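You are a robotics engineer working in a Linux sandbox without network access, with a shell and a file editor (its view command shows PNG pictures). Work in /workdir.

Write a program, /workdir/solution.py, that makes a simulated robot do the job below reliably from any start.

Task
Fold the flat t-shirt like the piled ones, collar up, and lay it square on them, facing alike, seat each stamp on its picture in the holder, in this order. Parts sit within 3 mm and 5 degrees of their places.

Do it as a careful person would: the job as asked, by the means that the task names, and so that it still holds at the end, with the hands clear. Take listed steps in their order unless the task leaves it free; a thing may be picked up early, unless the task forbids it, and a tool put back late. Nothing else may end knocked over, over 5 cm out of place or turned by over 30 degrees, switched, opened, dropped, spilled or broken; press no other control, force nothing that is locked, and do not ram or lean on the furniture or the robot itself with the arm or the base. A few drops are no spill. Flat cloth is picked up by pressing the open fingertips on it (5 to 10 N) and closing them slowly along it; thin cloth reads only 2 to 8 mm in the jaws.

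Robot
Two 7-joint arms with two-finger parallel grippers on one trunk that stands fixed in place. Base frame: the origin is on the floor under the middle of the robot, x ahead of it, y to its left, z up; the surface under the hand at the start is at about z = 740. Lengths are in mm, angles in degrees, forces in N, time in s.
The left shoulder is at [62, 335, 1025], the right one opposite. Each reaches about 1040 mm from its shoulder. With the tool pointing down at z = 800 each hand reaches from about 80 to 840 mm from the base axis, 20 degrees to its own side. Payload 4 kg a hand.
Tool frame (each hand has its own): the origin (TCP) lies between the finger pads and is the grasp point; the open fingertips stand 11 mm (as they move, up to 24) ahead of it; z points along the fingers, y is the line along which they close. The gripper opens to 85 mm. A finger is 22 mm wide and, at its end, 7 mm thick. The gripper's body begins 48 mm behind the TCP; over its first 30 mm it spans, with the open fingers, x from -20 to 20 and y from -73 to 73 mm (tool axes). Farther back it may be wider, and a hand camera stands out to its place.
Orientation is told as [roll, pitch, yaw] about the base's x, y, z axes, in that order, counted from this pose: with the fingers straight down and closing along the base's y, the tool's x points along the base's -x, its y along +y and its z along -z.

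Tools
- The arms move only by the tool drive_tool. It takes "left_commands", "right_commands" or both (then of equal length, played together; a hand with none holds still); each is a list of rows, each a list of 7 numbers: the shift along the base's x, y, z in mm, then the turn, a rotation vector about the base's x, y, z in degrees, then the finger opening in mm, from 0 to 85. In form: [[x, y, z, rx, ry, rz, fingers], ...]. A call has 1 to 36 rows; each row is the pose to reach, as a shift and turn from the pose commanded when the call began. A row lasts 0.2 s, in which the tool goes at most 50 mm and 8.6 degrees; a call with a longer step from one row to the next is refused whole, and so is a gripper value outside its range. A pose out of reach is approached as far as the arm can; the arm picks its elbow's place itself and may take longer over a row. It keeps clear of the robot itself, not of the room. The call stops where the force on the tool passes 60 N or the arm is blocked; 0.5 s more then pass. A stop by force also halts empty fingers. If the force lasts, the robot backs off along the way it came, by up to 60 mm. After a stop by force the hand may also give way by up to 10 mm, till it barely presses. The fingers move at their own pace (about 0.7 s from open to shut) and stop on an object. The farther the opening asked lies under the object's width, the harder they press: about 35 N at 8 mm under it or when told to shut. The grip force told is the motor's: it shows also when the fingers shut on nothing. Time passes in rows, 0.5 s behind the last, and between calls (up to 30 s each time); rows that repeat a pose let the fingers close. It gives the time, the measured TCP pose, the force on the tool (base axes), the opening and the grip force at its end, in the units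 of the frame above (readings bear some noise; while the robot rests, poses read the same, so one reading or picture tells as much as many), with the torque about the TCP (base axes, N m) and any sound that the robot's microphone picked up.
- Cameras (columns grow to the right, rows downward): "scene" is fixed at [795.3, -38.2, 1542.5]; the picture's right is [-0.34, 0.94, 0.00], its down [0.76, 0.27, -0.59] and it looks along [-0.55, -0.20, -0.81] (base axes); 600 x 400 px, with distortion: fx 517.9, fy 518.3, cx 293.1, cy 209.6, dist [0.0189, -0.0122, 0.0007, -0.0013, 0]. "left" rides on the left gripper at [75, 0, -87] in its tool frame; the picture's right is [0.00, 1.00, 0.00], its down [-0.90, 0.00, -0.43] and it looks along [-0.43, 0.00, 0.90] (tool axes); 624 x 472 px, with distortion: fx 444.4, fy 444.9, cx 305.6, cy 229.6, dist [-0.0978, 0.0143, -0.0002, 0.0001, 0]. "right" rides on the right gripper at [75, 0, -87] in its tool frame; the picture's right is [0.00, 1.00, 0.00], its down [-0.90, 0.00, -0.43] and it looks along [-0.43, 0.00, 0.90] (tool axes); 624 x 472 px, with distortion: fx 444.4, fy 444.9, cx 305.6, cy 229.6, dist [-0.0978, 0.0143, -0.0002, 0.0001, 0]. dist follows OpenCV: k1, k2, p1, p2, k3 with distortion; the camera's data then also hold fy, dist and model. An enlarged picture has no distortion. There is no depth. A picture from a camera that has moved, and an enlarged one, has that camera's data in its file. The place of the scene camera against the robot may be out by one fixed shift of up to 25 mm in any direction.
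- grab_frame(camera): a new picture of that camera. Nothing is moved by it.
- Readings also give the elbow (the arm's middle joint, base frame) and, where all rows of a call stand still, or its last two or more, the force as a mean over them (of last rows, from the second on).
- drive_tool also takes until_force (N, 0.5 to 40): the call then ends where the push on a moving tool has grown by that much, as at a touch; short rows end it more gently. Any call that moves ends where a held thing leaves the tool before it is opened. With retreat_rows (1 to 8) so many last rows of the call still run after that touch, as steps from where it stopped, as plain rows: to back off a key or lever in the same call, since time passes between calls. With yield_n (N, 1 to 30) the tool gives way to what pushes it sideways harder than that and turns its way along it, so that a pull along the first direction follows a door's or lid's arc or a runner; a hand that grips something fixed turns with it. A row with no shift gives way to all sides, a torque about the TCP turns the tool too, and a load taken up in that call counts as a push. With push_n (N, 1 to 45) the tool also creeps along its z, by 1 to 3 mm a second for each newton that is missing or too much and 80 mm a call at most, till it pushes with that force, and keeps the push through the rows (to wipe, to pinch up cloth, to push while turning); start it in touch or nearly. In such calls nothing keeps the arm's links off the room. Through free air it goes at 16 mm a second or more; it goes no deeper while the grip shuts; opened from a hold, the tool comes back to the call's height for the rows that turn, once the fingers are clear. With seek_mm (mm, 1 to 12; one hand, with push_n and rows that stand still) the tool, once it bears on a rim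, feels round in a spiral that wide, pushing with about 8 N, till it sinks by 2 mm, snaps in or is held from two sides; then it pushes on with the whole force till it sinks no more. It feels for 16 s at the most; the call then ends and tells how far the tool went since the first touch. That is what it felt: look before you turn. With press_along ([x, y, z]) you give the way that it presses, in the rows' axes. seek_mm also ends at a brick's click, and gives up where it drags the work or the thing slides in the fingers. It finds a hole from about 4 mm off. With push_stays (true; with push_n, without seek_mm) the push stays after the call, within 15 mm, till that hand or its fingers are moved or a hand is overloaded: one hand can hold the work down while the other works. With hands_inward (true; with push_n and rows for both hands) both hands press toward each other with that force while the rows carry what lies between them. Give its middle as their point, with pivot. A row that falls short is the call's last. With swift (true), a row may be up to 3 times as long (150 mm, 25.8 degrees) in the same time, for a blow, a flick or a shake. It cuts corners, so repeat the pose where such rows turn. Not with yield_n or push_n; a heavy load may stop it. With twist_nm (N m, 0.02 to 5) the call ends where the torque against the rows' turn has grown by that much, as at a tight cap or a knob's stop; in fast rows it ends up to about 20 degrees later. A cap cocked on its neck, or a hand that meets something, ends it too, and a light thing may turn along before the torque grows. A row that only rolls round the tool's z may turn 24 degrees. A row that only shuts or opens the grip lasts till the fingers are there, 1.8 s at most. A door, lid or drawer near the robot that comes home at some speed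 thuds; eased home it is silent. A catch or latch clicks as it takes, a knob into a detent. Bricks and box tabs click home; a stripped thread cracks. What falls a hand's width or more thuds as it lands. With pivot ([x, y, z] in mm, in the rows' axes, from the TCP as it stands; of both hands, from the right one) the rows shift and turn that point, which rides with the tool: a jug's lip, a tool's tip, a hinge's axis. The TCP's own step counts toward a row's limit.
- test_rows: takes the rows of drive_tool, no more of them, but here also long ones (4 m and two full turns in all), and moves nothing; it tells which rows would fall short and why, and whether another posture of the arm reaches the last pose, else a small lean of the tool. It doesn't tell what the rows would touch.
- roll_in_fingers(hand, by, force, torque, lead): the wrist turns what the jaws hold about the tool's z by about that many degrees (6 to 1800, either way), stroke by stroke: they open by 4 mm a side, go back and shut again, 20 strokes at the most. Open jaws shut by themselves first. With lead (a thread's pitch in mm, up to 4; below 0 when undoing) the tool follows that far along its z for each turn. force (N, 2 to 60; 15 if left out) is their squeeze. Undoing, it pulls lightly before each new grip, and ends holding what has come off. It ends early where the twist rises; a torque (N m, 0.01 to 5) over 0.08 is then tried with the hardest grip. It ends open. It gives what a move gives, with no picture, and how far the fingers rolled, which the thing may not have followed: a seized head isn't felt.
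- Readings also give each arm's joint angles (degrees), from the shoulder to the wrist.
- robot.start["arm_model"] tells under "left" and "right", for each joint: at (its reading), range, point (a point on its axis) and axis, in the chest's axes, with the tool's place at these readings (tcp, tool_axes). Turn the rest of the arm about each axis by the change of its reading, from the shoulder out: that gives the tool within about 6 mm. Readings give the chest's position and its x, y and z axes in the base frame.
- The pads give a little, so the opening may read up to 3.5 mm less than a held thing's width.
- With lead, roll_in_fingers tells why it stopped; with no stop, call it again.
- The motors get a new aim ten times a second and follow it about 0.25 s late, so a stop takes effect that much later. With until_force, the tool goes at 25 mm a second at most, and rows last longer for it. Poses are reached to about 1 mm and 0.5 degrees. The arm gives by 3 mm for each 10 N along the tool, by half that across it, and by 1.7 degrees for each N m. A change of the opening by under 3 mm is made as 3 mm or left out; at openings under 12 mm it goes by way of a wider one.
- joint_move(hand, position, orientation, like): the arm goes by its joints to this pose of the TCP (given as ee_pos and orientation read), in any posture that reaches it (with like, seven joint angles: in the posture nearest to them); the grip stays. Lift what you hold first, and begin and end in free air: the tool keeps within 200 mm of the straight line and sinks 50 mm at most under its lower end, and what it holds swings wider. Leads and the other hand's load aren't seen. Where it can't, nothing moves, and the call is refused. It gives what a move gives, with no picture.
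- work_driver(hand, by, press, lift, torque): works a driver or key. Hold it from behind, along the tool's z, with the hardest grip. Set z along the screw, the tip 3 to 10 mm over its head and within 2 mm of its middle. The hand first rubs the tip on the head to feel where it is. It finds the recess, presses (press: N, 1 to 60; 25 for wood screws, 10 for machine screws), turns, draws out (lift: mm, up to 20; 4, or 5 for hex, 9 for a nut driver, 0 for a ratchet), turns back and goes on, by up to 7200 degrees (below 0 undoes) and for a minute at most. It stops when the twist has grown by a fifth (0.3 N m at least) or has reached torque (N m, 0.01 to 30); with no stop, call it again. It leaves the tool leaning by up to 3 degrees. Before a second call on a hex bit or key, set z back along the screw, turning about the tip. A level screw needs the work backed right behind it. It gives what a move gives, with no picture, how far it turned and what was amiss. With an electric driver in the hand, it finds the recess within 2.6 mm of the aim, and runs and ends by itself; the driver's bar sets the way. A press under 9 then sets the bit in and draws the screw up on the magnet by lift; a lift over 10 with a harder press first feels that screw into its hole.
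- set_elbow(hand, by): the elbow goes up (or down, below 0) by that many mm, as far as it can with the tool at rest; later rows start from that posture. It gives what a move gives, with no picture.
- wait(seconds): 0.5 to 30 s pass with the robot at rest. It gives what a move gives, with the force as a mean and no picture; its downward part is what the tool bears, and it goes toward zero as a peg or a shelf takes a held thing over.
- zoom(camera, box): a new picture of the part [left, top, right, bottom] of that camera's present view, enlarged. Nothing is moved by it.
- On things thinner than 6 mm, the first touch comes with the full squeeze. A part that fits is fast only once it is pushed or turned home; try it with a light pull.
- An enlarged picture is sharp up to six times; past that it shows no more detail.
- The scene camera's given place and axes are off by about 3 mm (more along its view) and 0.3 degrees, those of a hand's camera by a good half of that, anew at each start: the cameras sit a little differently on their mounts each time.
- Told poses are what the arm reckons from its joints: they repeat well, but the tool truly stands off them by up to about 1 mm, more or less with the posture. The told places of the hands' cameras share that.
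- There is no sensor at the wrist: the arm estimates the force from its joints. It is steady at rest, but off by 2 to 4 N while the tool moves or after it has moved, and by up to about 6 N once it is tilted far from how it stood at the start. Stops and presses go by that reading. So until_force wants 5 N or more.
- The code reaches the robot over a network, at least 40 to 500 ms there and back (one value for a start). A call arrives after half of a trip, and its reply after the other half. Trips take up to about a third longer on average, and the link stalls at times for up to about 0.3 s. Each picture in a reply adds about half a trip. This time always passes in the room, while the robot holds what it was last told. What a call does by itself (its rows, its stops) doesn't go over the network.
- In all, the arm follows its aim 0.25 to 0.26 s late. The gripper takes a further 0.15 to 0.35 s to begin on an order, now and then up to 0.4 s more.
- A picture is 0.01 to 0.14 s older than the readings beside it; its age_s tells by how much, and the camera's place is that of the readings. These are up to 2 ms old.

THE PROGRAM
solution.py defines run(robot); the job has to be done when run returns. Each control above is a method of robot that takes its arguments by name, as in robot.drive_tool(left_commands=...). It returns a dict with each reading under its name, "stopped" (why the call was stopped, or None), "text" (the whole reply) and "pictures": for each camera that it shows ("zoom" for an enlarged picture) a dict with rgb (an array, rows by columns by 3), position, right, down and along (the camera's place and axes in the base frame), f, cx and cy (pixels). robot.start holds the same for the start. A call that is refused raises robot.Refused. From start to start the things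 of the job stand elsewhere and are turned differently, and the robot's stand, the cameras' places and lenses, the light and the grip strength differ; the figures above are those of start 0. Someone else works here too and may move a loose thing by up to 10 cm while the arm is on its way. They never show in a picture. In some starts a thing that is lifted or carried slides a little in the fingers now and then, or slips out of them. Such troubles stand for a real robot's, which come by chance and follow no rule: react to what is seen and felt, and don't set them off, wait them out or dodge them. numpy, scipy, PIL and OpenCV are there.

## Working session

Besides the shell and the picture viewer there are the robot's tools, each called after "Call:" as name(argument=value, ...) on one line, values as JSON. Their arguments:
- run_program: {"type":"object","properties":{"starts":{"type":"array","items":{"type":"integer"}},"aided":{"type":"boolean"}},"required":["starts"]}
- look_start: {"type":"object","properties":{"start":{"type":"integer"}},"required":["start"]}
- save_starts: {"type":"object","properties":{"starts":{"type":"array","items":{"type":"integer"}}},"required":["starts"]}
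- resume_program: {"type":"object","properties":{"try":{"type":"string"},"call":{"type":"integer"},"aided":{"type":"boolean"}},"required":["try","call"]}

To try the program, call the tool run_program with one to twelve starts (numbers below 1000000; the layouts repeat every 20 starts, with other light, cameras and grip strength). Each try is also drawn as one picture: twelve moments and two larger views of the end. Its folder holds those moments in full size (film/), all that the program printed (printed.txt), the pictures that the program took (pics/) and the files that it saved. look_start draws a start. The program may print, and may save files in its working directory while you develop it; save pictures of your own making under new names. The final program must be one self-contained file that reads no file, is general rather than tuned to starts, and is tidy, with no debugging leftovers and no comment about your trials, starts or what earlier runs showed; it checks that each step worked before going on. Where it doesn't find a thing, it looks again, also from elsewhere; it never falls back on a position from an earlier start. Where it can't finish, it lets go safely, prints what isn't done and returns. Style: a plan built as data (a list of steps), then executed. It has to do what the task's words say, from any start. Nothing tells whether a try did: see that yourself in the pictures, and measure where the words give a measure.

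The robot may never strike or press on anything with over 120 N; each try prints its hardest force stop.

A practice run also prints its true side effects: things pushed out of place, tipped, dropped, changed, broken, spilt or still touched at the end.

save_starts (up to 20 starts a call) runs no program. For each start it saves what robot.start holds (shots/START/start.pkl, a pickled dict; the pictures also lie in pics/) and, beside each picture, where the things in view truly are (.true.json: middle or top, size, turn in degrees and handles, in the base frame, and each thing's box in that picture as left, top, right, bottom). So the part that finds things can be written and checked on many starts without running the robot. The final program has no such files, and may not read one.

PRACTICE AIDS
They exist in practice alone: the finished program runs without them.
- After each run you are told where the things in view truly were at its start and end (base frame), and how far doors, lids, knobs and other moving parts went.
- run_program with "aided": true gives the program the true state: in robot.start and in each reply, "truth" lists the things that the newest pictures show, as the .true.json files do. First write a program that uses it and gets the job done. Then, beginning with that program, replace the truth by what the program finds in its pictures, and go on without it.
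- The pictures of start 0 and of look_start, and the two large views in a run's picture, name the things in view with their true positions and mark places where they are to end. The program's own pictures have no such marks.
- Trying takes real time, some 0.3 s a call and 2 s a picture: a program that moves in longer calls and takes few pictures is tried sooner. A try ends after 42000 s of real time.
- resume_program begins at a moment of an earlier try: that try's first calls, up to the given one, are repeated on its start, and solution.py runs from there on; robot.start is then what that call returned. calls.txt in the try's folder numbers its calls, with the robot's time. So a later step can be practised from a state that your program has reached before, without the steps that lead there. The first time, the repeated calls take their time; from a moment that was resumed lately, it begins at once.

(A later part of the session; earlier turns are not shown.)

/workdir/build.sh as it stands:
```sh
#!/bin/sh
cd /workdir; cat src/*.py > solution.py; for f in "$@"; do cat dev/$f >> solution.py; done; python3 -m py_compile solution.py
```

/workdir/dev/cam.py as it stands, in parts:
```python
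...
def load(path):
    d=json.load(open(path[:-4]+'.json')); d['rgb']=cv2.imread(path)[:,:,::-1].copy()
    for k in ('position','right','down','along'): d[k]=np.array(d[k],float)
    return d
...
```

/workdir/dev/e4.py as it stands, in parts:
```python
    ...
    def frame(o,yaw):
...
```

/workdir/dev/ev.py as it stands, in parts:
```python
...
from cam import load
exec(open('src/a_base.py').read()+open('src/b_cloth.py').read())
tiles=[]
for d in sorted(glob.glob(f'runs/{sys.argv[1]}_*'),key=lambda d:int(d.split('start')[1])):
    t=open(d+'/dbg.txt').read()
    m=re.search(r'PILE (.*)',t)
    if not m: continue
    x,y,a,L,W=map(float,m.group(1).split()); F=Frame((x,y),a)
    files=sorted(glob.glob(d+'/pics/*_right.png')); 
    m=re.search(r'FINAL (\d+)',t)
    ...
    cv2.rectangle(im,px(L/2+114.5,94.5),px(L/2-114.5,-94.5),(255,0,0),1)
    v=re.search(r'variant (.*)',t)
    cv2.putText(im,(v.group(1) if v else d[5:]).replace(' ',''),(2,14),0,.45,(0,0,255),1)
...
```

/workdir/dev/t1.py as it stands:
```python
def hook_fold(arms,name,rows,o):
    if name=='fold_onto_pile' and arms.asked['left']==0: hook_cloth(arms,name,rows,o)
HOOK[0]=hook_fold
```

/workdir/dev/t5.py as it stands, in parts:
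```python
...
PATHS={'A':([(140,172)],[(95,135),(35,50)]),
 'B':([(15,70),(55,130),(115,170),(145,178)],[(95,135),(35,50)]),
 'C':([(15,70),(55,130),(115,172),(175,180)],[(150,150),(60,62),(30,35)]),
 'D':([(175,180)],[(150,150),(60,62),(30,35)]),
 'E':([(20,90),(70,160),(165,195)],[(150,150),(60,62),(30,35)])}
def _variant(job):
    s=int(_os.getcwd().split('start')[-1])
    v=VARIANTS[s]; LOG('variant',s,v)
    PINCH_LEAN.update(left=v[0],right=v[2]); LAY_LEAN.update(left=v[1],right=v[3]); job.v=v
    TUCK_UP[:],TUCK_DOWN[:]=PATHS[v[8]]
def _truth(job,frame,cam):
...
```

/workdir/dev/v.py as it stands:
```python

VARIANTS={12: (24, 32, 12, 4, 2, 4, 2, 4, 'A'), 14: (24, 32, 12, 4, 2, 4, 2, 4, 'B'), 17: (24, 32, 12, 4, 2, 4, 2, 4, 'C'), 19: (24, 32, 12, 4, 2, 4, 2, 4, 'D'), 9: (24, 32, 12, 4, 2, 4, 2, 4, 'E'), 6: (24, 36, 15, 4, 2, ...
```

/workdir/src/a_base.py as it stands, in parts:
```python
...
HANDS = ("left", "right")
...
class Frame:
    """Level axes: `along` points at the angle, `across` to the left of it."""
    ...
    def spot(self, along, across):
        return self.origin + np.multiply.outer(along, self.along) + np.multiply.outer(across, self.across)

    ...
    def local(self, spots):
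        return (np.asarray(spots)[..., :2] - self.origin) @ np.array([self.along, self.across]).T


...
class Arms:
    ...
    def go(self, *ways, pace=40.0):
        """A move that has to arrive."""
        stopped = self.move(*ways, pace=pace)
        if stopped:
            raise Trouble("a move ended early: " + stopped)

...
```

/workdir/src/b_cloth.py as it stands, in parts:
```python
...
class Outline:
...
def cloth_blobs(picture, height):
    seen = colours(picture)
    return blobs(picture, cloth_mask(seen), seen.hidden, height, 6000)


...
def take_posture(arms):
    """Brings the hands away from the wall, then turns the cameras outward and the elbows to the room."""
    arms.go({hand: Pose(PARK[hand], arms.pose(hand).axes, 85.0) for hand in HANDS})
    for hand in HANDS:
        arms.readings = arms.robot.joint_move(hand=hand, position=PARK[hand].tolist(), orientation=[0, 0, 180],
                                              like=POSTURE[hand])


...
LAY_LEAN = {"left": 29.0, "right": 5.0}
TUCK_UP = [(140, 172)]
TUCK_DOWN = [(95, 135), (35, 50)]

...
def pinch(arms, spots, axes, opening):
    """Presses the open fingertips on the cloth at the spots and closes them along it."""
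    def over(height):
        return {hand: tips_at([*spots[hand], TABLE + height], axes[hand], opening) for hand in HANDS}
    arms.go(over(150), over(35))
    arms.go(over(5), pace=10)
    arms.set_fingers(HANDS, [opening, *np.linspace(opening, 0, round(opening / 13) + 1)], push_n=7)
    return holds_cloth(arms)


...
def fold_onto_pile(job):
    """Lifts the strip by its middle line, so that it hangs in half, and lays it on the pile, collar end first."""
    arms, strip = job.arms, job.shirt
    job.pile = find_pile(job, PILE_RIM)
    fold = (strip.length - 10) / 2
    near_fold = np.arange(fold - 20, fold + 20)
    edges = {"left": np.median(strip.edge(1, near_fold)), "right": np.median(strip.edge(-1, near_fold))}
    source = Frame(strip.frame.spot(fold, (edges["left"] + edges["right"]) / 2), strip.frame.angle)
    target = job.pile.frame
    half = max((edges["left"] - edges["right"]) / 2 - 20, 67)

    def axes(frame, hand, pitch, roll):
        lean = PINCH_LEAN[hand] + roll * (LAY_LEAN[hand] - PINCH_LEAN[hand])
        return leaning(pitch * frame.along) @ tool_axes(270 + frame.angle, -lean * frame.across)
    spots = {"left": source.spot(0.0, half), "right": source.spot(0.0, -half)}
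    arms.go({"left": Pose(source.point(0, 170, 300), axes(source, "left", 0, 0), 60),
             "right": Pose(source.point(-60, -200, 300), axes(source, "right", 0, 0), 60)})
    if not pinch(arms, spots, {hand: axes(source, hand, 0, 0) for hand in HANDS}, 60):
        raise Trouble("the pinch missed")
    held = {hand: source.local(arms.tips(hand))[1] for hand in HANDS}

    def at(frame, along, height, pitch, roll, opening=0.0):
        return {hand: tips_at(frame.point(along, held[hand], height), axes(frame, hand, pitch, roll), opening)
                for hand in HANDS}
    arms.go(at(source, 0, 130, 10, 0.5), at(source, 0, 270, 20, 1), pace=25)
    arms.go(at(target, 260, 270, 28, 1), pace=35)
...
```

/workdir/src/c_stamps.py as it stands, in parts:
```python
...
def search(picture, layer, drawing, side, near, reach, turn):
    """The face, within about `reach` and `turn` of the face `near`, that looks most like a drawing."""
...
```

View /workdir/dev/m.jpg

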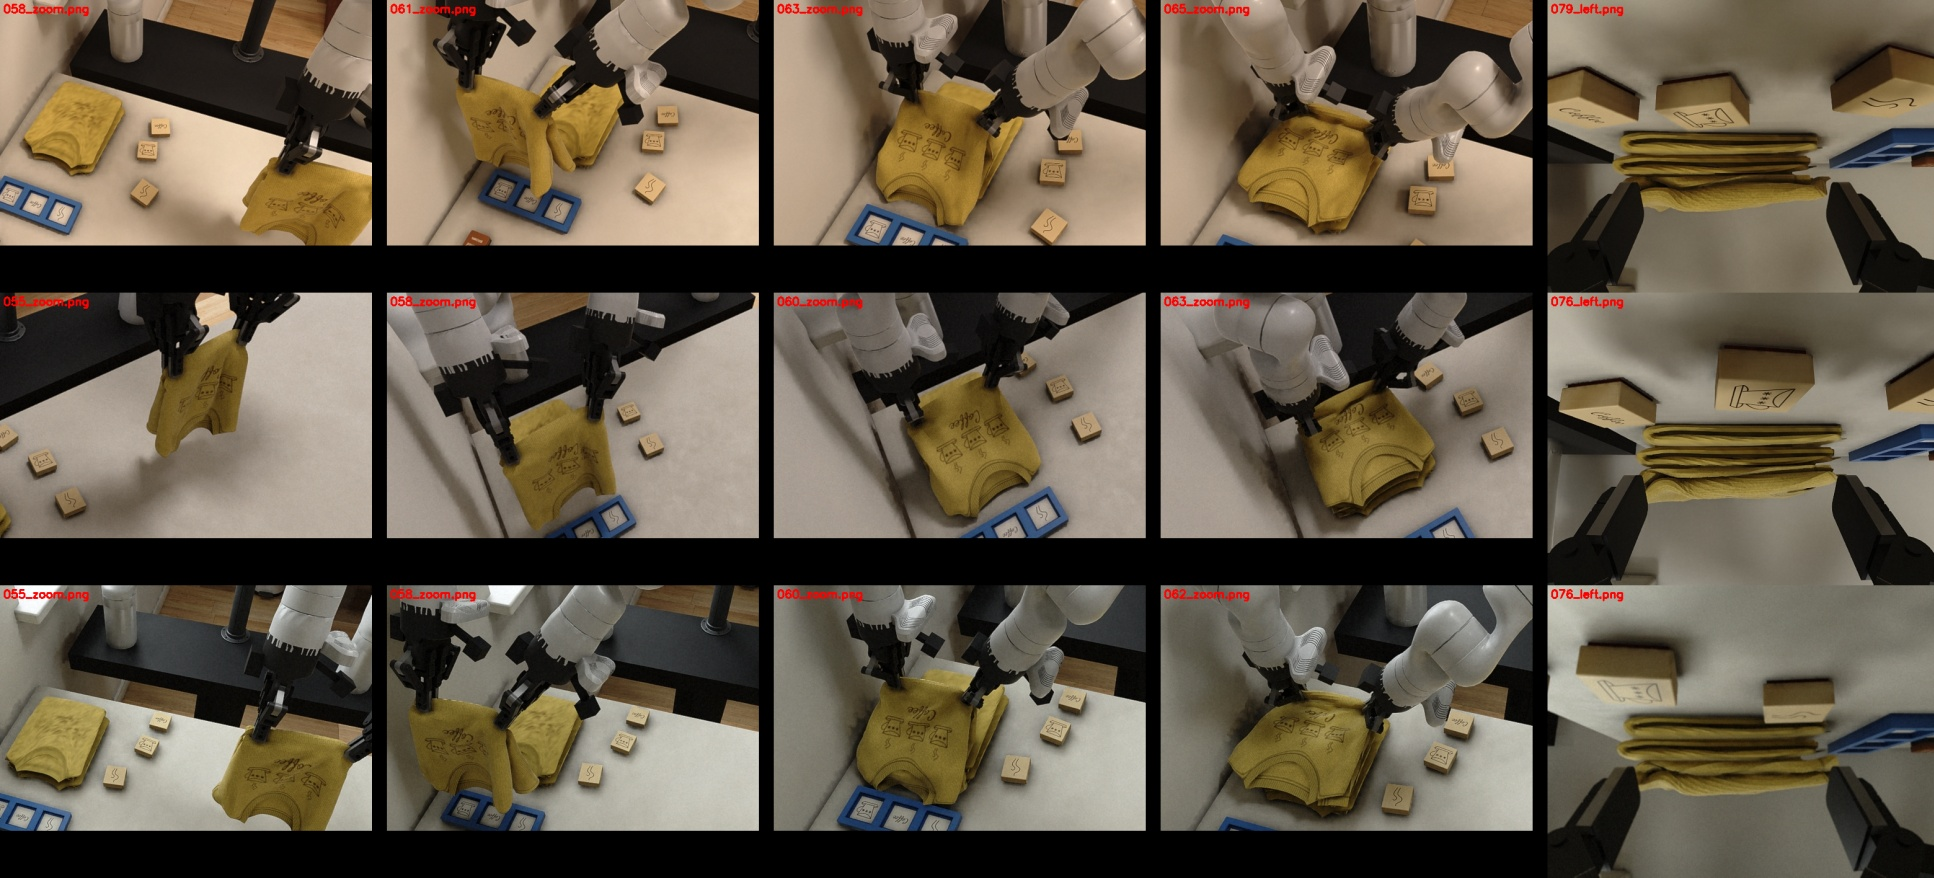

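```bash
cd /workdir && cat > dev/sum.py <<'E'
"""usage: sum.py run -> one line per start: middle pinch readings, final outline in the pile's frame"""
import sys,glob,re,json; sys.path.insert(0,'dev')
from cam import load
exec(open('src/a_base.py').read()+open('src/b_cloth.py').read())
for d in sorted(glob.glob(f'runs/{sys.argv[1]}_*'),key=lambda d:int(d.split('start')[1])):
    t=open(d+'/dbg.txt').read(); v=re.search(r'variant (.*)',t); m=re.search(r'PILE (.*)',t)
    name=(v.group(1) if v else d[5:]).replace(' ','')
    if not m: print(name,open(d+'/printed.txt').read().splitlines()[-1]); continue
    x,y,a,L,W=map(float,m.group(1).split()); F=Frame(Frame((x,y),a).spot(L/2-114.5,0),a)
    ops=re.findall(r'op ([\d.]+)',[l for l in t.splitlines() if '#pinch' in l][-1])
    best=None
    for f in sorted(glob.glob(d+'/pics/*_right.png')):
        p=load(f)
        if abs(p['position'][2]-1170)<15: best=p
    b=min(cloth_blobs(best,54),key=lambda b:np.linalg.norm(b.middle-F.spot(115,0))); r=F.local(b.rim)
    e=lambda s,u0,u1:(s*r[(r[:,0]>u0)&(r[:,0]<u1),1]).max()
    T=re.findall(r'TRUTH top (\S+) corners (.*)',t); T=T[-1] if T else ('','')
    print(name.ljust(40),*ops,'| L %.0f %.0f %.0f R %.0f %.0f %.0f | u %.0f..%.0f W %.0f fill %.2f |'%(e(1,10,40),e(1,90,130),e(1,150,240),e(-1,10,40),e(-1,90,130),e(-1,150,240),r[:,0].min(),r[:,0].max(),np.ptp(r[:,1]),b.area/np.prod(np.ptp(r,axis=0))),T[0][:3],*re.findall(r'\(\S+ (\S+),',T[1]))
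E
python3 dev/sum.py 017; python3 dev/sum.py 018
```

```text
0(23,23,5,5,14,22,6,12)                  4.3 7.9 | L 85 96 108 R 85 94 106 | u 6..237 W 214 fill 0.81 | 
3(20,26,4,4,14,15,6,12)                  7.9 7.3 | L 83 95 100 R 85 100 113 | u 5..240 W 213 fill 0.82 | 
6(23,29,5,5,14,15,6,12)                  7.3 8.1 | L 84 90 96 R 90 97 106 | u -3..234 W 202 fill 0.83 | 
7(20,20,4,4,14,24,6,14)                  5.3 8.7 | L 83 98 106 R 90 104 112 | u 2..233 W 218 fill 0.82 | 
9(26,32,10,5,14,15,6,8) not done: fold the pile is not to be seen
11(23,31,8,3,14,15,6,8)                  6.1 7.0 | L 86 91 93 R 91 95 108 | u 2..236 W 202 fill 0.86 | 
12(23,29,5,5,12,15,4,12)                 6.5 6.8 | L 84 96 106 R 92 97 100 | u 2..236 W 206 fill 0.83 | 
14(23,29,5,5,12,15,4,12)                 6.8 8.0 | L 85 93 100 R 85 92 104 | u 4..238 W 204 fill 0.83 | 
17(28,34,10,5,12,15,4,5)                 6.0 8.4 | L 83 88 92 R 95 107 117 | u 9..235 W 209 fill 0.86 | 
19(23,23,5,5,12,22,4,12)                 6.4 7.2 | L 85 99 108 R 89 98 102 | u 3..235 W 210 fill 0.84 | 
0(24,36,15,4,2,4,2,4,'C')                7.2 8.4 | L 88 97 103 R 92 101 104 | u 2..236 W 207 fill 0.87 | 820 44 -54 50 -18 -6
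1(20,30,10,3,2,4,2,4,'C')                6.9 8.8 | L 88 94 100 R 89 97 97 | u -13..228 W 197 fill 0.85 | 818 34 -32 39 -23 5
2(20,30,10,3,2,4,2,4,'E')                6.8 8.4 | L 92 104 110 R 83 93 101 | u 3..236 W 211 fill 0.84 | 819 68 -46 41 -42 16
3(24,36,15,4,2,4,2,4,'B') not done: fold a move ended early: a hand fell short of its aim
6(24,36,15,4,2,4,2,4,'A') not done: fold a move ended early: a hand fell short of its aim
7(24,36,15,4,2,4,2,4,'E')                6.7 6.7 | L 86 103 110 R 97 106 118 | u 2..239 W 228 fill 0.80 | 817 66 -37 15 -3 1
9(24,32,12,4,2,4,2,4,'E')                7.7 8.4 | L 90 102 106 R 105 122 125 | u -8..230 W 231 fill 0.85 | 816 106 -55 -5 11 0
11(24,36,15,4,2,4,2,4,'D')               5.8 7.0 | L 87 91 96 R 90 94 97 | u 4..237 W 193 fill 0.88 | 821 34 -29 52 39 4
12(24,32,12,4,2,4,2,4,'A')               5.1 6.8 | L 95 107 114 R 109 118 118 | u 0..233 W 233 fill 0.86 | 820 121 -90 1 13 -20
14(24,32,12,4,2,4,2,4,'B')               4.8 8.3 | L 94 102 109 R 100 109 115 | u 1..235 W 223 fill 0.86 | 820 42 -53 20 19 -16
17(24,32,12,4,2,4,2,4,'C')               4.8 7.1 | L 83 87 92 R 95 114 125 | u 8..236 W 217 fill 0.85 | 816 64 -52 -8 -17 -13
19(24,32,12,4,2,4,2,4,'D')               6.8 7.2 | L 84 92 101 R 91 104 109 | u 2..235 W 209 fill 0.86 | 821 31 -40 23 26 -3
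```

```bash
cd /workdir && grep -E "#pinch" runs/018_start1/dbg.txt runs/018_start2/dbg.txt | awk 'NR%9==0||NR%9>6' | cut -c1-170; python3 - <<'E'
s=open('src/b_cloth.py').read()
def rep(a,b):
    global s
    assert s.count(a)==1,(a,s.count(a))
    s=s.replace(a,b)
rep("arms.go(over(150), over(35))","arms.go(over(90), over(35))")
rep('''    spots = {"left": source.spot(0.0, half), "right": source.spot(0.0, -half)}''','''    spots = {"left": source.spot(0.0, half + TUNE["off"]), "right": source.spot(0.0, -half + TUNE["off"])}''')
rep('''for hand in HANDS}, 60):''','''for hand in HANDS}, TUNE["open"]):''')
rep("    target = job.pile.frame\n","    target = Frame(job.pile.frame.spot(job.pile.length / 2 - 116, 2.0), job.pile.frame.angle)\n")
rep("TUCK_UP = [(140, 172)]","TUNE = {}\nTUCK_UP = [(15, 70), (55, 130), (115, 172), (175, 180)]")
rep("TUCK_DOWN = [(95, 135), (35, 50)]","TUCK_DOWN = [(150, 150), (60, 62), (30, 35)]")
open('src/b_cloth.py','w').write(s)
t=open('dev/t5.py').read()
t=t.replace("TUCK_UP[:],TUCK_DOWN[:]=PATHS[v[8]]","TUNE.update(off=v[8],open=v[9])")
open('dev/t5.py','w').write(t)
T=(1,12,1,12)
A=(20,30,10,3,*T,0,60);B=(20,30,10,3,*T,-6,60);C=(20,30,10,3,*T,0,70);D=(17,28,7,2,*T,-3,64)
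V={17:A,37:B,57:C,77:D,12:B,14:C,3:A,6:D,32:A,34:B,10:C,18:D}
open('/workdir/dev/v.py','w').write(f"\nVARIANTS={V}\n")
E
./build.sh dbg.py t1.py v.py t5.py
```

```text
runs/018_start1/dbg.txt:  #pinch t103 w736 l 472 182 779 F -2 0 1 op 60.3 E 312 299 1360 j7 -59 | r 465 49 778 F 4 -3 -2 op 60.3 E 251 -48 1272 j7 49 
runs/018_start1/dbg.txt:  #pinch t105 w745 l 472 182 749 F -3 0 0 op 60.3 E 334 304 1343 j7 -55 | r 466 48 747 F 2 -2 -2 op 60.3 E 259 -41 1257 j7 49 
runs/018_start1/dbg.txt:  #pinch t110 w851 l 473 180 747 F -1 1 6 op 6.9 E 336 302 1341 j7 -55 | r 468 48 746 F 2 -1 8 op 8.8 E 260 -42 1257 j7 49 
runs/018_start2/dbg.txt:  #pinch t105 w806 l 477 154 778 F -0 -0 1 op 60.0 E 314 294 1358 j7 -66 | r 476 20 777 F -1 -0 2 op 60.4 E 254 -57 1280 j7 55 
runs/018_start2/dbg.txt:  #pinch t106 w817 l 478 154 749 F -2 -1 3 op 60.0 E 335 297 1341 j7 -63 | r 475 20 748 F -0 -1 1 op 60.4 E 261 -49 1265 j7 54 
runs/018_start2/dbg.txt:  #pinch t116 w986 l 478 151 748 F 0 -2 8 op 6.8 E 337 297 1340 j7 -62 | r 476 20 746 F -0 0 8 op 8.4 E 261 -50 1266 j7 54 
```

Call:
run_program(starts=[17,37,57,77,12,14,3,6,32,34,10,18], aided=true)

```text
start 17: the program ran to its end; ended at 154 s after 58 calls; force stops 0; side effects: none; picture: runs/019_start17/film.png
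truly, at the start (base frame, mm): stamped yellow t-shirt middle [539.0, 114.0, 742.0], its own corners (two of the hem, then the upper outer ends) [[306.0, 279.0, 742.0], [309.0, -54.0, 742.0], [656.0, -137.0, 743.0], [652.0, 367.0, 743.0]], the middle of its top edge [742.0, 115.0, 742.0], 100% lying open; wooden coffee stamp middle [343.0, -136.0, 749.0], turned -94.0 degrees; wooden cup stamp middle [422.0, -149.0, 749.0], turned -99.0 degrees; wooden steam stamp middle [521.0, -195.0, 749.0], turned -83.0 degrees; folded yellow t-shirt middle [465.0, -352.0, 771.0], turned -91.0 degrees; folded yellow t-shirt middle [475.0, -350.0, 750.0], turned -94.0 degrees; blue stamp holder middle [660.0, -350.0, 747.0], turned -90.0 degrees; brown ink cube middle [770.0, -400.0, 749.0], turned -90.0 degrees
truly, at the end (base frame, mm): stamped yellow t-shirt middle [462.0, -358.0, 794.0], its own corners (two of the hem, then the upper outer ends) [[564.0, -317.0, 793.0], [566.0, -395.0, 790.0], [524.0, -335.0, 792.0], [511.0, -366.0, 788.0]], the middle of its top edge [567.0, -371.0, 792.0], 28% lying open; wooden coffee stamp middle [343.0, -136.0, 749.0], turned -94.0 degrees; wooden cup stamp middle [422.0, -149.0, 749.0], turned -99.0 degrees; wooden steam stamp middle [521.0, -195.0, 749.0], turned -83.0 degrees; folded yellow t-shirt middle [475.0, -350.0, 750.0], turned -94.0 degrees; folded yellow t-shirt middle [465.0, -352.0, 771.0], turned -91.0 degrees; blue stamp holder middle [660.0, -350.0, 747.0], turned -90.0 degrees; brown ink cube middle [770.0, -400.0, 749.0], turned -90.0 degrees
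pile: 220 x 182 mm at 469, -354, turned -1.1 degrees
shirt: 445 x 515 mm at 534, 117, turned 0.3 degrees
shirt: 441 x 331 mm at 537, 102, turned -0.7 degrees
shirt: 443 x 180 mm at 540, 135, turned -0.2 degrees
top: 228 x 231 mm at 473, -362, turned -2.2 degrees

start 37: the program ran to its end; ended at 144 s after 58 calls; force stops 0; side effects: none; picture: runs/019_start37/film.png
truly, at the start (base frame, mm): stamped yellow t-shirt middle [539.0, 114.0, 742.0], its own corners (two of the hem, then the upper outer ends) [[306.0, 279.0, 742.0], [309.0, -54.0, 742.0], [656.0, -137.0, 743.0], [652.0, 367.0, 743.0]], the middle of its top edge [742.0, 116.0, 742.0], 100% lying open; wooden coffee stamp middle [344.0, -136.0, 749.0], turned -94.0 degrees; wooden cup stamp middle [423.0, -149.0, 749.0], turned -99.0 degrees; wooden steam stamp middle [521.0, -194.0, 749.0], turned -83.0 degrees; folded yellow t-shirt middle [465.0, -352.0, 771.0], turned -91.0 degrees; folded yellow t-shirt middle [475.0, -350.0, 750.0], turned -94.0 degrees; blue stamp holder middle [660.0, -350.0, 747.0], turned -90.0 degrees; brown ink cube middle [770.0, -400.0, 749.0], turned -90.0 degrees
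truly, at the end (base frame, mm): stamped yellow t-shirt middle [458.0, -347.0, 794.0], its own corners (two of the hem, then the upper outer ends) [[553.0, -298.0, 791.0], [563.0, -386.0, 790.0], [516.0, -304.0, 797.0], [495.0, -371.0, 792.0]], the middle of its top edge [567.0, -361.0, 787.0], 27% lying open; wooden coffee stamp middle [344.0, -136.0, 749.0], turned -94.0 degrees; wooden cup stamp middle [423.0, -149.0, 749.0], turned -99.0 degrees; wooden steam stamp middle [521.0, -194.0, 749.0], turned -83.0 degrees; folded yellow t-shirt middle [475.0, -350.0, 750.0], turned -94.0 degrees; folded yellow t-shirt middle [465.0, -352.0, 771.0], turned -91.0 degrees; blue stamp holder middle [660.0, -350.0, 747.0], turned -90.0 degrees; brown ink cube middle [770.0, -400.0, 749.0], turned -90.0 degrees
pile: 223 x 186 mm at 470, -350, turned -1.2 degrees
shirt: 444 x 512 mm at 533, 116, turned 0.5 degrees
shirt: 442 x 334 mm at 539, 101, turned -0.3 degrees
shirt: 441 x 176 mm at 540, 125, turned 0.8 degrees
top: 234 x 216 mm at 470, -348, turned -0.7 degrees

start 57: the program ran to its end; ended at 144 s after 58 calls; force stops 0; side effects: none; picture: runs/019_start57/film.png
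truly, at the start (base frame, mm): stamped yellow t-shirt middle [539.0, 114.0, 742.0], its own corners (two of the hem, then the upper outer ends) [[306.0, 279.0, 742.0], [309.0, -54.0, 742.0], [656.0, -137.0, 743.0], [652.0, 367.0, 743.0]], the middle of its top edge [742.0, 115.0, 742.0], 100% lying open; wooden coffee stamp middle [343.0, -136.0, 749.0], turned -94.0 degrees; wooden cup stamp middle [422.0, -149.0, 749.0], turned -99.0 degrees; wooden steam stamp middle [521.0, -195.0, 749.0], turned -83.0 degrees; folded yellow t-shirt middle [465.0, -352.0, 771.0], turned -91.0 degrees; folded yellow t-shirt middle [475.0, -350.0, 750.0], turned -94.0 degrees; blue stamp holder middle [660.0, -350.0, 747.0], turned -90.0 degrees
truly, at the end (base frame, mm): stamped yellow t-shirt middle [453.0, -348.0, 793.0], its own corners (two of the hem, then the upper outer ends) [[548.0, -323.0, 793.0], [562.0, -397.0, 787.0], [504.0, -299.0, 798.0], [515.0, -355.0, 787.0]], the middle of its top edge [563.0, -360.0, 786.0], 29% lying open; wooden coffee stamp middle [343.0, -136.0, 749.0], turned -94.0 degrees; wooden cup stamp middle [422.0, -149.0, 749.0], turned -99.0 degrees; wooden steam stamp middle [521.0, -195.0, 749.0], turned -83.0 degrees; folded yellow t-shirt middle [475.0, -350.0, 750.0], turned -94.0 degrees; folded yellow t-shirt middle [465.0, -352.0, 771.0], turned -91.0 degrees; blue stamp holder middle [660.0, -350.0, 747.0], turned -90.0 degrees; brown ink cube middle [770.0, -400.0, 749.0], turned -90.0 degrees
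pile: 221 x 184 mm at 465, -352, turned -1.0 degrees
shirt: 444 x 512 mm at 532, 115, turned 0.3 degrees
shirt: 442 x 333 mm at 537, 100, turned 0.1 degrees
shirt: 443 x 172 mm at 538, 127, turned 1.4 degrees
top: 237 x 213 mm at 462, -350, turned 0.8 degrees

start 77: the program ran to its end; ended at 138 s after 58 calls; force stops 0; side effects: none; picture: runs/019_start77/film.png
truly, at the start (base frame, mm): stamped yellow t-shirt middle [539.0, 114.0, 742.0], its own corners (two of the hem, then the upper outer ends) [[306.0, 279.0, 742.0], [309.0, -54.0, 742.0], [656.0, -137.0, 743.0], [652.0, 367.0, 743.0]], the middle of its top edge [742.0, 116.0, 742.0], 100% lying open; wooden coffee stamp middle [344.0, -136.0, 749.0], turned -94.0 degrees; wooden cup stamp middle [423.0, -149.0, 749.0], turned -99.0 degrees; wooden steam stamp middle [521.0, -194.0, 749.0], turned -83.0 degrees; folded yellow t-shirt middle [465.0, -352.0, 771.0], turned -91.0 degrees; folded yellow t-shirt middle [475.0, -350.0, 750.0], turned -94.0 degrees; blue stamp holder middle [660.0, -350.0, 747.0], turned -90.0 degrees; brown ink cube middle [770.0, -400.0, 749.0], turned -90.0 degrees
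truly, at the end (base frame, mm): stamped yellow t-shirt middle [456.0, -352.0, 793.0], its own corners (two of the hem, then the upper outer ends) [[562.0, -288.0, 792.0], [556.0, -387.0, 791.0], [514.0, -324.0, 789.0], [489.0, -361.0, 787.0]], the middle of its top edge [568.0, -353.0, 787.0], 29% lying open; wooden coffee stamp middle [344.0, -136.0, 749.0], turned -94.0 degrees; wooden cup stamp middle [423.0, -149.0, 749.0], turned -99.0 degrees; wooden steam stamp middle [521.0, -194.0, 749.0], turned -83.0 degrees; folded yellow t-shirt middle [475.0, -350.0, 750.0], turned -94.0 degrees; folded yellow t-shirt middle [465.0, -352.0, 771.0], turned -91.0 degrees; blue stamp holder middle [660.0, -350.0, 747.0], turned -90.0 degrees; brown ink cube middle [770.0, -400.0, 749.0], turned -90.0 degrees
pile: 222 x 184 mm at 468, -353, turned -1.0 degrees
shirt: 445 x 515 mm at 531, 115, turned 0.5 degrees
shirt: 440 x 331 mm at 534, 100, turned -1.2 degrees
shirt: 443 x 187 mm at 536, 125, turned -0.6 degrees
top: 235 x 215 mm at 468, -355, turned 0.4 degrees

start 12: the program ran to its end; ended at 137 s after 60 calls; force stops 0; side effects: none; picture: runs/019_start12/film.png
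truly, at the start (base frame, mm): stamped yellow t-shirt middle [512.0, 135.0, 742.0], its own corners (two of the hem, then the upper outer ends) [[293.0, 317.0, 742.0], [270.0, -15.0, 742.0], [609.0, -125.0, 743.0], [644.0, 378.0, 743.0]], the middle of its top edge [714.0, 121.0, 742.0], 100% lying open; wooden coffee stamp middle [267.0, -190.0, 749.0], turned -83.0 degrees; wooden cup stamp middle [365.0, -167.0, 749.0], turned -82.0 degrees; wooden steam stamp middle [444.0, -188.0, 749.0], turned -104.0 degrees; folded yellow t-shirt middle [363.0, -362.0, 771.0], turned -90.0 degrees; blue stamp holder middle [560.0, -350.0, 747.0], turned -90.0 degrees; folded yellow t-shirt middle [373.0, -359.0, 750.0], turned -93.0 degrees; brown ink cube middle [670.0, -400.0, 749.0], turned -90.0 degrees
truly, at the end (base frame, mm): stamped yellow t-shirt middle [355.0, -361.0, 795.0], its own corners (two of the hem, then the upper outer ends) [[463.0, -302.0, 786.0], [450.0, -409.0, 788.0], [424.0, -333.0, 788.0], [395.0, -382.0, 790.0]], the middle of its top edge [466.0, -344.0, 784.0], 28% lying open; wooden coffee stamp middle [267.0, -190.0, 749.0], turned -83.0 degrees; wooden cup stamp middle [365.0, -167.0, 749.0], turned -82.0 degrees; wooden steam stamp middle [444.0, -188.0, 749.0], turned -104.0 degrees; folded yellow t-shirt middle [373.0, -359.0, 750.0], turned -93.0 degrees; folded yellow t-shirt middle [363.0, -362.0, 771.0], turned -90.0 degrees; blue stamp holder middle [560.0, -350.0, 747.0], turned -90.0 degrees; brown ink cube middle [670.0, -400.0, 749.0], turned -90.0 degrees
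pile: 228 x 185 mm at 366, -363, turned -0.2 degrees
shirt: 448 x 517 mm at 504, 137, turned -3.7 degrees
shirt: 441 x 334 mm at 506, 128, turned -4.7 degrees
shirt: 441 x 179 mm at 511, 147, turned -6.9 degrees
top: 235 x 209 mm at 364, -361, turned 3.0 degrees

start 14: the program ran to its end; ended at 137 s after 58 calls; force stops 0; side effects: none; picture: runs/019_start14/film.png
truly, at the start (base frame, mm): stamped yellow t-shirt middle [481.0, 70.0, 742.0], its own corners (two of the hem, then the upper outer ends) [[249.0, 237.0, 742.0], [250.0, -96.0, 742.0], [596.0, -182.0, 743.0], [596.0, 323.0, 743.0]], the middle of its top edge [684.0, 70.0, 742.0], 100% lying open; wooden coffee stamp middle [285.0, -183.0, 749.0], turned -100.0 degrees; wooden cup stamp middle [355.0, -182.0, 749.0], turned -99.0 degrees; wooden steam stamp middle [433.0, -148.0, 749.0], turned -110.0 degrees; blue stamp holder middle [560.0, -350.0, 747.0], turned -90.0 degrees; folded yellow t-shirt middle [349.0, -344.0, 771.0], turned -90.0 degrees; folded yellow t-shirt middle [359.0, -340.0, 750.0], turned -92.0 degrees; brown ink cube middle [670.0, -400.0, 749.0], turned -90.0 degrees
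truly, at the end (base frame, mm): stamped yellow t-shirt middle [342.0, -341.0, 796.0], its own corners (two of the hem, then the upper outer ends) [[451.0, -276.0, 788.0], [429.0, -384.0, 787.0], [400.0, -298.0, 798.0], [374.0, -344.0, 788.0]], the middle of its top edge [452.0, -340.0, 783.0], 28% lying open; wooden coffee stamp middle [285.0, -183.0, 749.0], turned -100.0 degrees; wooden cup stamp middle [355.0, -182.0, 749.0], turned -99.0 degrees; wooden steam stamp middle [433.0, -148.0, 749.0], turned -110.0 degrees; folded yellow t-shirt middle [359.0, -340.0, 750.0], turned -92.0 degrees; folded yellow t-shirt middle [349.0, -344.0, 771.0], turned -90.0 degrees; brown ink cube middle [670.0, -400.0, 749.0], turned -90.0 degrees; blue stamp holder middle [560.0, -350.0, 747.0], turned -90.0 degrees
pile: 227 x 183 mm at 353, -342, turned 0.4 degrees
shirt: 448 x 516 mm at 472, 70, turned 0.0 degrees
shirt: 437 x 325 mm at 473, 55, turned -1.0 degrees
shirt: 443 x 187 mm at 476, 83, turned -2.9 degrees
top: 239 x 206 mm at 348, -340, turned 1.1 degrees

start 3: the program ran to its end; ended at 137 s after 60 calls; force stops 0; side effects: none; picture: runs/019_start3/film.png
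truly, at the start (base frame, mm): stamped yellow t-shirt middle [618.0, 115.0, 742.0], its own corners (two of the hem, then the upper outer ends) [[382.0, 276.0, 742.0], [391.0, -57.0, 742.0], [739.0, -134.0, 742.0], [726.0, 370.0, 743.0]], the middle of its top edge [821.0, 120.0, 742.0], 100% lying open; wooden coffee stamp middle [372.0, -184.0, 749.0], turned -123.0 degrees; wooden cup stamp middle [460.0, -173.0, 749.0], turned -107.0 degrees; wooden steam stamp middle [550.0, -175.0, 749.0], turned -62.0 degrees; folded yellow t-shirt middle [465.0, -355.0, 771.0], turned -89.0 degrees; folded yellow t-shirt middle [475.0, -351.0, 750.0], turned -91.0 degrees; blue stamp holder middle [660.0, -350.0, 747.0], turned -90.0 degrees; brown ink cube middle [770.0, -400.0, 749.0], turned -90.0 degrees
truly, at the end (base frame, mm): stamped yellow t-shirt middle [458.0, -346.0, 794.0], its own corners (two of the hem, then the upper outer ends) [[548.0, -284.0, 786.0], [564.0, -414.0, 783.0], [504.0, -290.0, 798.0], [510.0, -357.0, 786.0]], the middle of its top edge [574.0, -333.0, 783.0], 28% lying open; wooden coffee stamp middle [372.0, -184.0, 749.0], turned -123.0 degrees; wooden cup stamp middle [460.0, -173.0, 749.0], turned -107.0 degrees; wooden steam stamp middle [550.0, -175.0, 749.0], turned -62.0 degrees; folded yellow t-shirt middle [475.0, -351.0, 750.0], turned -91.0 degrees; folded yellow t-shirt middle [465.0, -355.0, 771.0], turned -89.0 degrees; blue stamp holder middle [660.0, -350.0, 747.0], turned -90.0 degrees; brown ink cube middle [770.0, -400.0, 749.0], turned -90.0 degrees
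pile: 223 x 184 mm at 466, -354, turned 1.4 degrees
shirt: 447 x 515 mm at 610, 115, turned 1.6 degrees
shirt: 444 x 331 mm at 611, 100, turned 1.9 degrees
shirt: 440 x 183 mm at 611, 124, turned 2.3 degrees
top: 239 x 216 mm at 467, -352, turned 4.5 degrees

start 6: the program ran to its end; ended at 140 s after 60 calls; force stops 0; side effects: none; picture: runs/019_start6/film.png
truly, at the start (base frame, mm): stamped yellow t-shirt middle [591.0, 140.0, 742.0], its own corners (two of the hem, then the upper outer ends) [[370.0, 320.0, 742.0], [350.0, -13.0, 742.0], [691.0, -119.0, 743.0], [720.0, 385.0, 743.0]], the middle of its top edge [794.0, 128.0, 742.0], 100% lying open; wooden coffee stamp middle [366.0, -186.0, 749.0], turned -71.0 degrees; wooden cup stamp middle [435.0, -152.0, 749.0], turned -93.0 degrees; wooden steam stamp middle [546.0, -167.0, 749.0], turned -73.0 degrees; folded yellow t-shirt middle [458.0, -348.0, 771.0], turned -89.0 degrees; folded yellow t-shirt middle [468.0, -344.0, 750.0], turned -92.0 degrees; blue stamp holder middle [660.0, -350.0, 747.0], turned -90.0 degrees; brown ink cube middle [770.0, -400.0, 749.0], turned -90.0 degrees
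truly, at the end (base frame, mm): stamped yellow t-shirt middle [453.0, -350.0, 794.0], its own corners (two of the hem, then the upper outer ends) [[540.0, -325.0, 799.0], [554.0, -392.0, 793.0], [526.0, -314.0, 793.0], [505.0, -386.0, 794.0]], the middle of its top edge [563.0, -342.0, 787.0], 27% lying open; wooden coffee stamp middle [366.0, -186.0, 749.0], turned -71.0 degrees; wooden cup stamp middle [435.0, -152.0, 749.0], turned -93.0 degrees; wooden steam stamp middle [546.0, -167.0, 749.0], turned -73.0 degrees; folded yellow t-shirt middle [468.0, -344.0, 750.0], turned -92.0 degrees; folded yellow t-shirt middle [458.0, -348.0, 771.0], turned -89.0 degrees; blue stamp holder middle [660.0, -350.0, 747.0], turned -90.0 degrees; brown ink cube middle [770.0, -400.0, 749.0], turned -90.0 degrees
pile: 224 x 185 mm at 459, -351, turned 0.4 degrees
shirt: 447 x 515 mm at 584, 140, turned -3.5 degrees
shirt: 443 x 333 mm at 587, 124, turned -4.6 degrees
shirt: 443 x 173 mm at 593, 141, turned -4.5 degrees
top: 239 x 212 mm at 459, -353, turned 0.6 degrees

start 32: the program ran to its end; ended at 159 s after 60 calls; force stops 0; side effects: none; picture: runs/019_start32/film.png
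truly, at the start (base frame, mm): stamped yellow t-shirt middle [512.0, 135.0, 742.0], its own corners (two of the hem, then the upper outer ends) [[293.0, 317.0, 742.0], [270.0, -15.0, 742.0], [609.0, -125.0, 743.0], [644.0, 378.0, 743.0]], the middle of its top edge [714.0, 120.0, 742.0], 100% lying open; wooden coffee stamp middle [266.0, -190.0, 749.0], turned -83.0 degrees; wooden cup stamp middle [365.0, -167.0, 749.0], turned -83.0 degrees; wooden steam stamp middle [444.0, -188.0, 749.0], turned -105.0 degrees; blue stamp holder middle [560.0, -350.0, 747.0], turned -90.0 degrees; folded yellow t-shirt middle [363.0, -362.0, 771.0], turned -90.0 degrees; folded yellow t-shirt middle [373.0, -359.0, 750.0], turned -93.0 degrees; brown ink cube middle [670.0, -400.0, 749.0], turned -90.0 degrees
truly, at the end (base frame, mm): stamped yellow t-shirt middle [355.0, -366.0, 793.0], its own corners (two of the hem, then the upper outer ends) [[462.0, -323.0, 789.0], [462.0, -466.0, 778.0], [412.0, -332.0, 791.0], [390.0, -403.0, 787.0]], the middle of its top edge [464.0, -368.0, 787.0], 29% lying open; wooden coffee stamp middle [266.0, -190.0, 749.0], turned -83.0 degrees; wooden cup stamp middle [365.0, -167.0, 749.0], turned -83.0 degrees; wooden steam stamp middle [444.0, -188.0, 749.0], turned -105.0 degrees; folded yellow t-shirt middle [373.0, -359.0, 750.0], turned -93.0 degrees; folded yellow t-shirt middle [363.0, -362.0, 771.0], turned -90.0 degrees; blue stamp holder middle [560.0, -350.0, 747.0], turned -90.0 degrees; brown ink cube middle [670.0, -400.0, 749.0], turned -90.0 degrees
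pile: 227 x 185 mm at 367, -362, turned -0.2 degrees
shirt: 444 x 512 mm at 508, 135, turned -4.0 degrees
shirt: 440 x 329 mm at 511, 118, turned -5.0 degrees
shirt: 441 x 181 mm at 517, 145, turned -5.7 degrees
top: 235 x 216 mm at 366, -371, turned -3.4 degrees

start 34: the program ran to its end; ended at 132 s after 60 calls; force stops 0; side effects: none; picture: runs/019_start34/film.png
truly, at the start (base frame, mm): stamped yellow t-shirt middle [481.0, 70.0, 742.0], its own corners (two of the hem, then the upper outer ends) [[250.0, 237.0, 742.0], [250.0, -96.0, 742.0], [596.0, -182.0, 743.0], [596.0, 322.0, 743.0]], the middle of its top edge [684.0, 70.0, 742.0], 100% lying open; wooden coffee stamp middle [285.0, -183.0, 749.0], turned -100.0 degrees; wooden cup stamp middle [355.0, -182.0, 749.0], turned -99.0 degrees; wooden steam stamp middle [433.0, -148.0, 749.0], turned -110.0 degrees; folded yellow t-shirt middle [349.0, -344.0, 771.0], turned -90.0 degrees; folded yellow t-shirt middle [359.0, -341.0, 750.0], turned -92.0 degrees; blue stamp holder middle [560.0, -350.0, 747.0], turned -90.0 degrees; brown ink cube middle [670.0, -400.0, 749.0], turned -90.0 degrees
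truly, at the end (base frame, mm): stamped yellow t-shirt middle [332.0, -342.0, 794.0], its own corners (two of the hem, then the upper outer ends) [[443.0, -282.0, 791.0], [429.0, -386.0, 785.0], [390.0, -304.0, 793.0], [365.0, -345.0, 788.0]], the middle of its top edge [442.0, -330.0, 786.0], 29% lying open; wooden coffee stamp middle [285.0, -183.0, 749.0], turned -100.0 degrees; wooden cup stamp middle [355.0, -182.0, 749.0], turned -99.0 degrees; wooden steam stamp middle [433.0, -148.0, 749.0], turned -110.0 degrees; folded yellow t-shirt middle [359.0, -341.0, 750.0], turned -92.0 degrees; folded yellow t-shirt middle [349.0, -344.0, 771.0], turned -90.0 degrees; brown ink cube middle [670.0, -400.0, 749.0], turned -90.0 degrees; blue stamp holder middle [560.0, -350.0, 747.0], turned -90.0 degrees
pile: 230 x 184 mm at 348, -344, turned 0.4 degrees
shirt: 448 x 516 mm at 474, 67, turned -0.0 degrees
shirt: 440 x 324 mm at 475, 50, turned -1.2 degrees
shirt: 436 x 189 mm at 471, 81, turned -1.4 degrees
top: 244 x 211 mm at 335, -340, turned -0.9 degrees

start 10: the program ran to its end; ended at 153 s after 58 calls; force stops 0; side effects: none; picture: runs/019_start10/film.png
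truly, at the start (base frame, mm): stamped yellow t-shirt middle [581.0, 70.0, 742.0], its own corners (two of the hem, then the upper outer ends) [[349.0, 237.0, 742.0], [350.0, -96.0, 742.0], [696.0, -182.0, 743.0], [696.0, 323.0, 743.0]], the middle of its top edge [784.0, 70.0, 742.0], 100% lying open; wooden coffee stamp middle [348.0, -139.0, 749.0], turned -85.0 degrees; wooden cup stamp middle [425.0, -146.0, 749.0], turned -100.0 degrees; wooden steam stamp middle [544.0, -186.0, 749.0], turned -110.0 degrees; folded yellow t-shirt middle [447.0, -357.0, 771.0], turned -91.0 degrees; folded yellow t-shirt middle [458.0, -356.0, 750.0], turned -94.0 degrees; blue stamp holder middle [660.0, -350.0, 747.0], turned -90.0 degrees
truly, at the end (base frame, mm): stamped yellow t-shirt middle [436.0, -355.0, 794.0], its own corners (two of the hem, then the upper outer ends) [[541.0, -325.0, 787.0], [541.0, -389.0, 789.0], [486.0, -295.0, 804.0], [488.0, -388.0, 794.0]], the middle of its top edge [545.0, -363.0, 790.0], 27% lying open; wooden coffee stamp middle [348.0, -139.0, 749.0], turned -85.0 degrees; wooden cup stamp middle [425.0, -146.0, 749.0], turned -100.0 degrees; wooden steam stamp middle [544.0, -186.0, 749.0], turned -110.0 degrees; folded yellow t-shirt middle [458.0, -356.0, 750.0], turned -94.0 degrees; folded yellow t-shirt middle [447.0, -357.0, 771.0], turned -91.0 degrees; blue stamp holder middle [660.0, -350.0, 747.0], turned -90.0 degrees; brown ink cube middle [770.0, -400.0, 749.0], turned -90.0 degrees
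pile: 222 x 183 mm at 446, -358, turned -1.5 degrees
shirt: 452 x 521 mm at 576, 70, turned -0.2 degrees
shirt: 446 x 332 mm at 581, 56, turned -0.8 degrees
shirt: 450 x 172 mm at 585, 84, turned -0.1 degrees
top: 237 x 202 mm at 441, -356, turned -0.1 degrees

start 18: the program ran to its end; ended at 151 s after 60 calls; force stops 0; side effects: none; picture: runs/019_start18/film.png
truly, at the start (base frame, mm): stamped yellow t-shirt middle [493.0, 132.0, 742.0], its own corners (two of the hem, then the upper outer ends) [[257.0, 292.0, 742.0], [266.0, -41.0, 742.0], [615.0, -117.0, 743.0], [601.0, 388.0, 743.0]], the middle of its top edge [696.0, 138.0, 742.0], 100% lying open; wooden coffee stamp middle [252.0, -191.0, 749.0], turned -86.0 degrees; wooden cup stamp middle [333.0, -161.0, 749.0], turned -97.0 degrees; wooden steam stamp middle [419.0, -169.0, 749.0], turned -104.0 degrees; folded yellow t-shirt middle [353.0, -362.0, 771.0], turned -89.0 degrees; blue stamp holder middle [560.0, -350.0, 747.0], turned -90.0 degrees; folded yellow t-shirt middle [363.0, -358.0, 750.0], turned -92.0 degrees; brown ink cube middle [670.0, -400.0, 749.0], turned -90.0 degrees
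truly, at the end (base frame, mm): stamped yellow t-shirt middle [345.0, -371.0, 796.0], its own corners (two of the hem, then the upper outer ends) [[458.0, -324.0, 789.0], [429.0, -445.0, 787.0], [405.0, -390.0, 788.0], [384.0, -370.0, 786.0]], the middle of its top edge [454.0, -378.0, 783.0], 27% lying open; wooden coffee stamp middle [252.0, -191.0, 749.0], turned -86.0 degrees; wooden cup stamp middle [333.0, -161.0, 749.0], turned -97.0 degrees; wooden steam stamp middle [419.0, -169.0, 749.0], turned -104.0 degrees; folded yellow t-shirt middle [363.0, -358.0, 750.0], turned -92.0 degrees; folded yellow t-shirt middle [353.0, -362.0, 771.0], turned -90.0 degrees; blue stamp holder middle [560.0, -350.0, 747.0], turned -90.0 degrees; brown ink cube middle [670.0, -400.0, 749.0], turned -90.0 degrees
pile: 228 x 185 mm at 359, -359, turned 0.4 degrees
shirt: 449 x 518 mm at 487, 131, turned 1.5 degrees
shirt: 442 x 330 mm at 493, 117, turned 0.3 degrees
shirt: 441 x 185 mm at 495, 143, turned -0.6 degrees
top: 239 x 226 mm at 355, -370, turned -7.6 degrees
```

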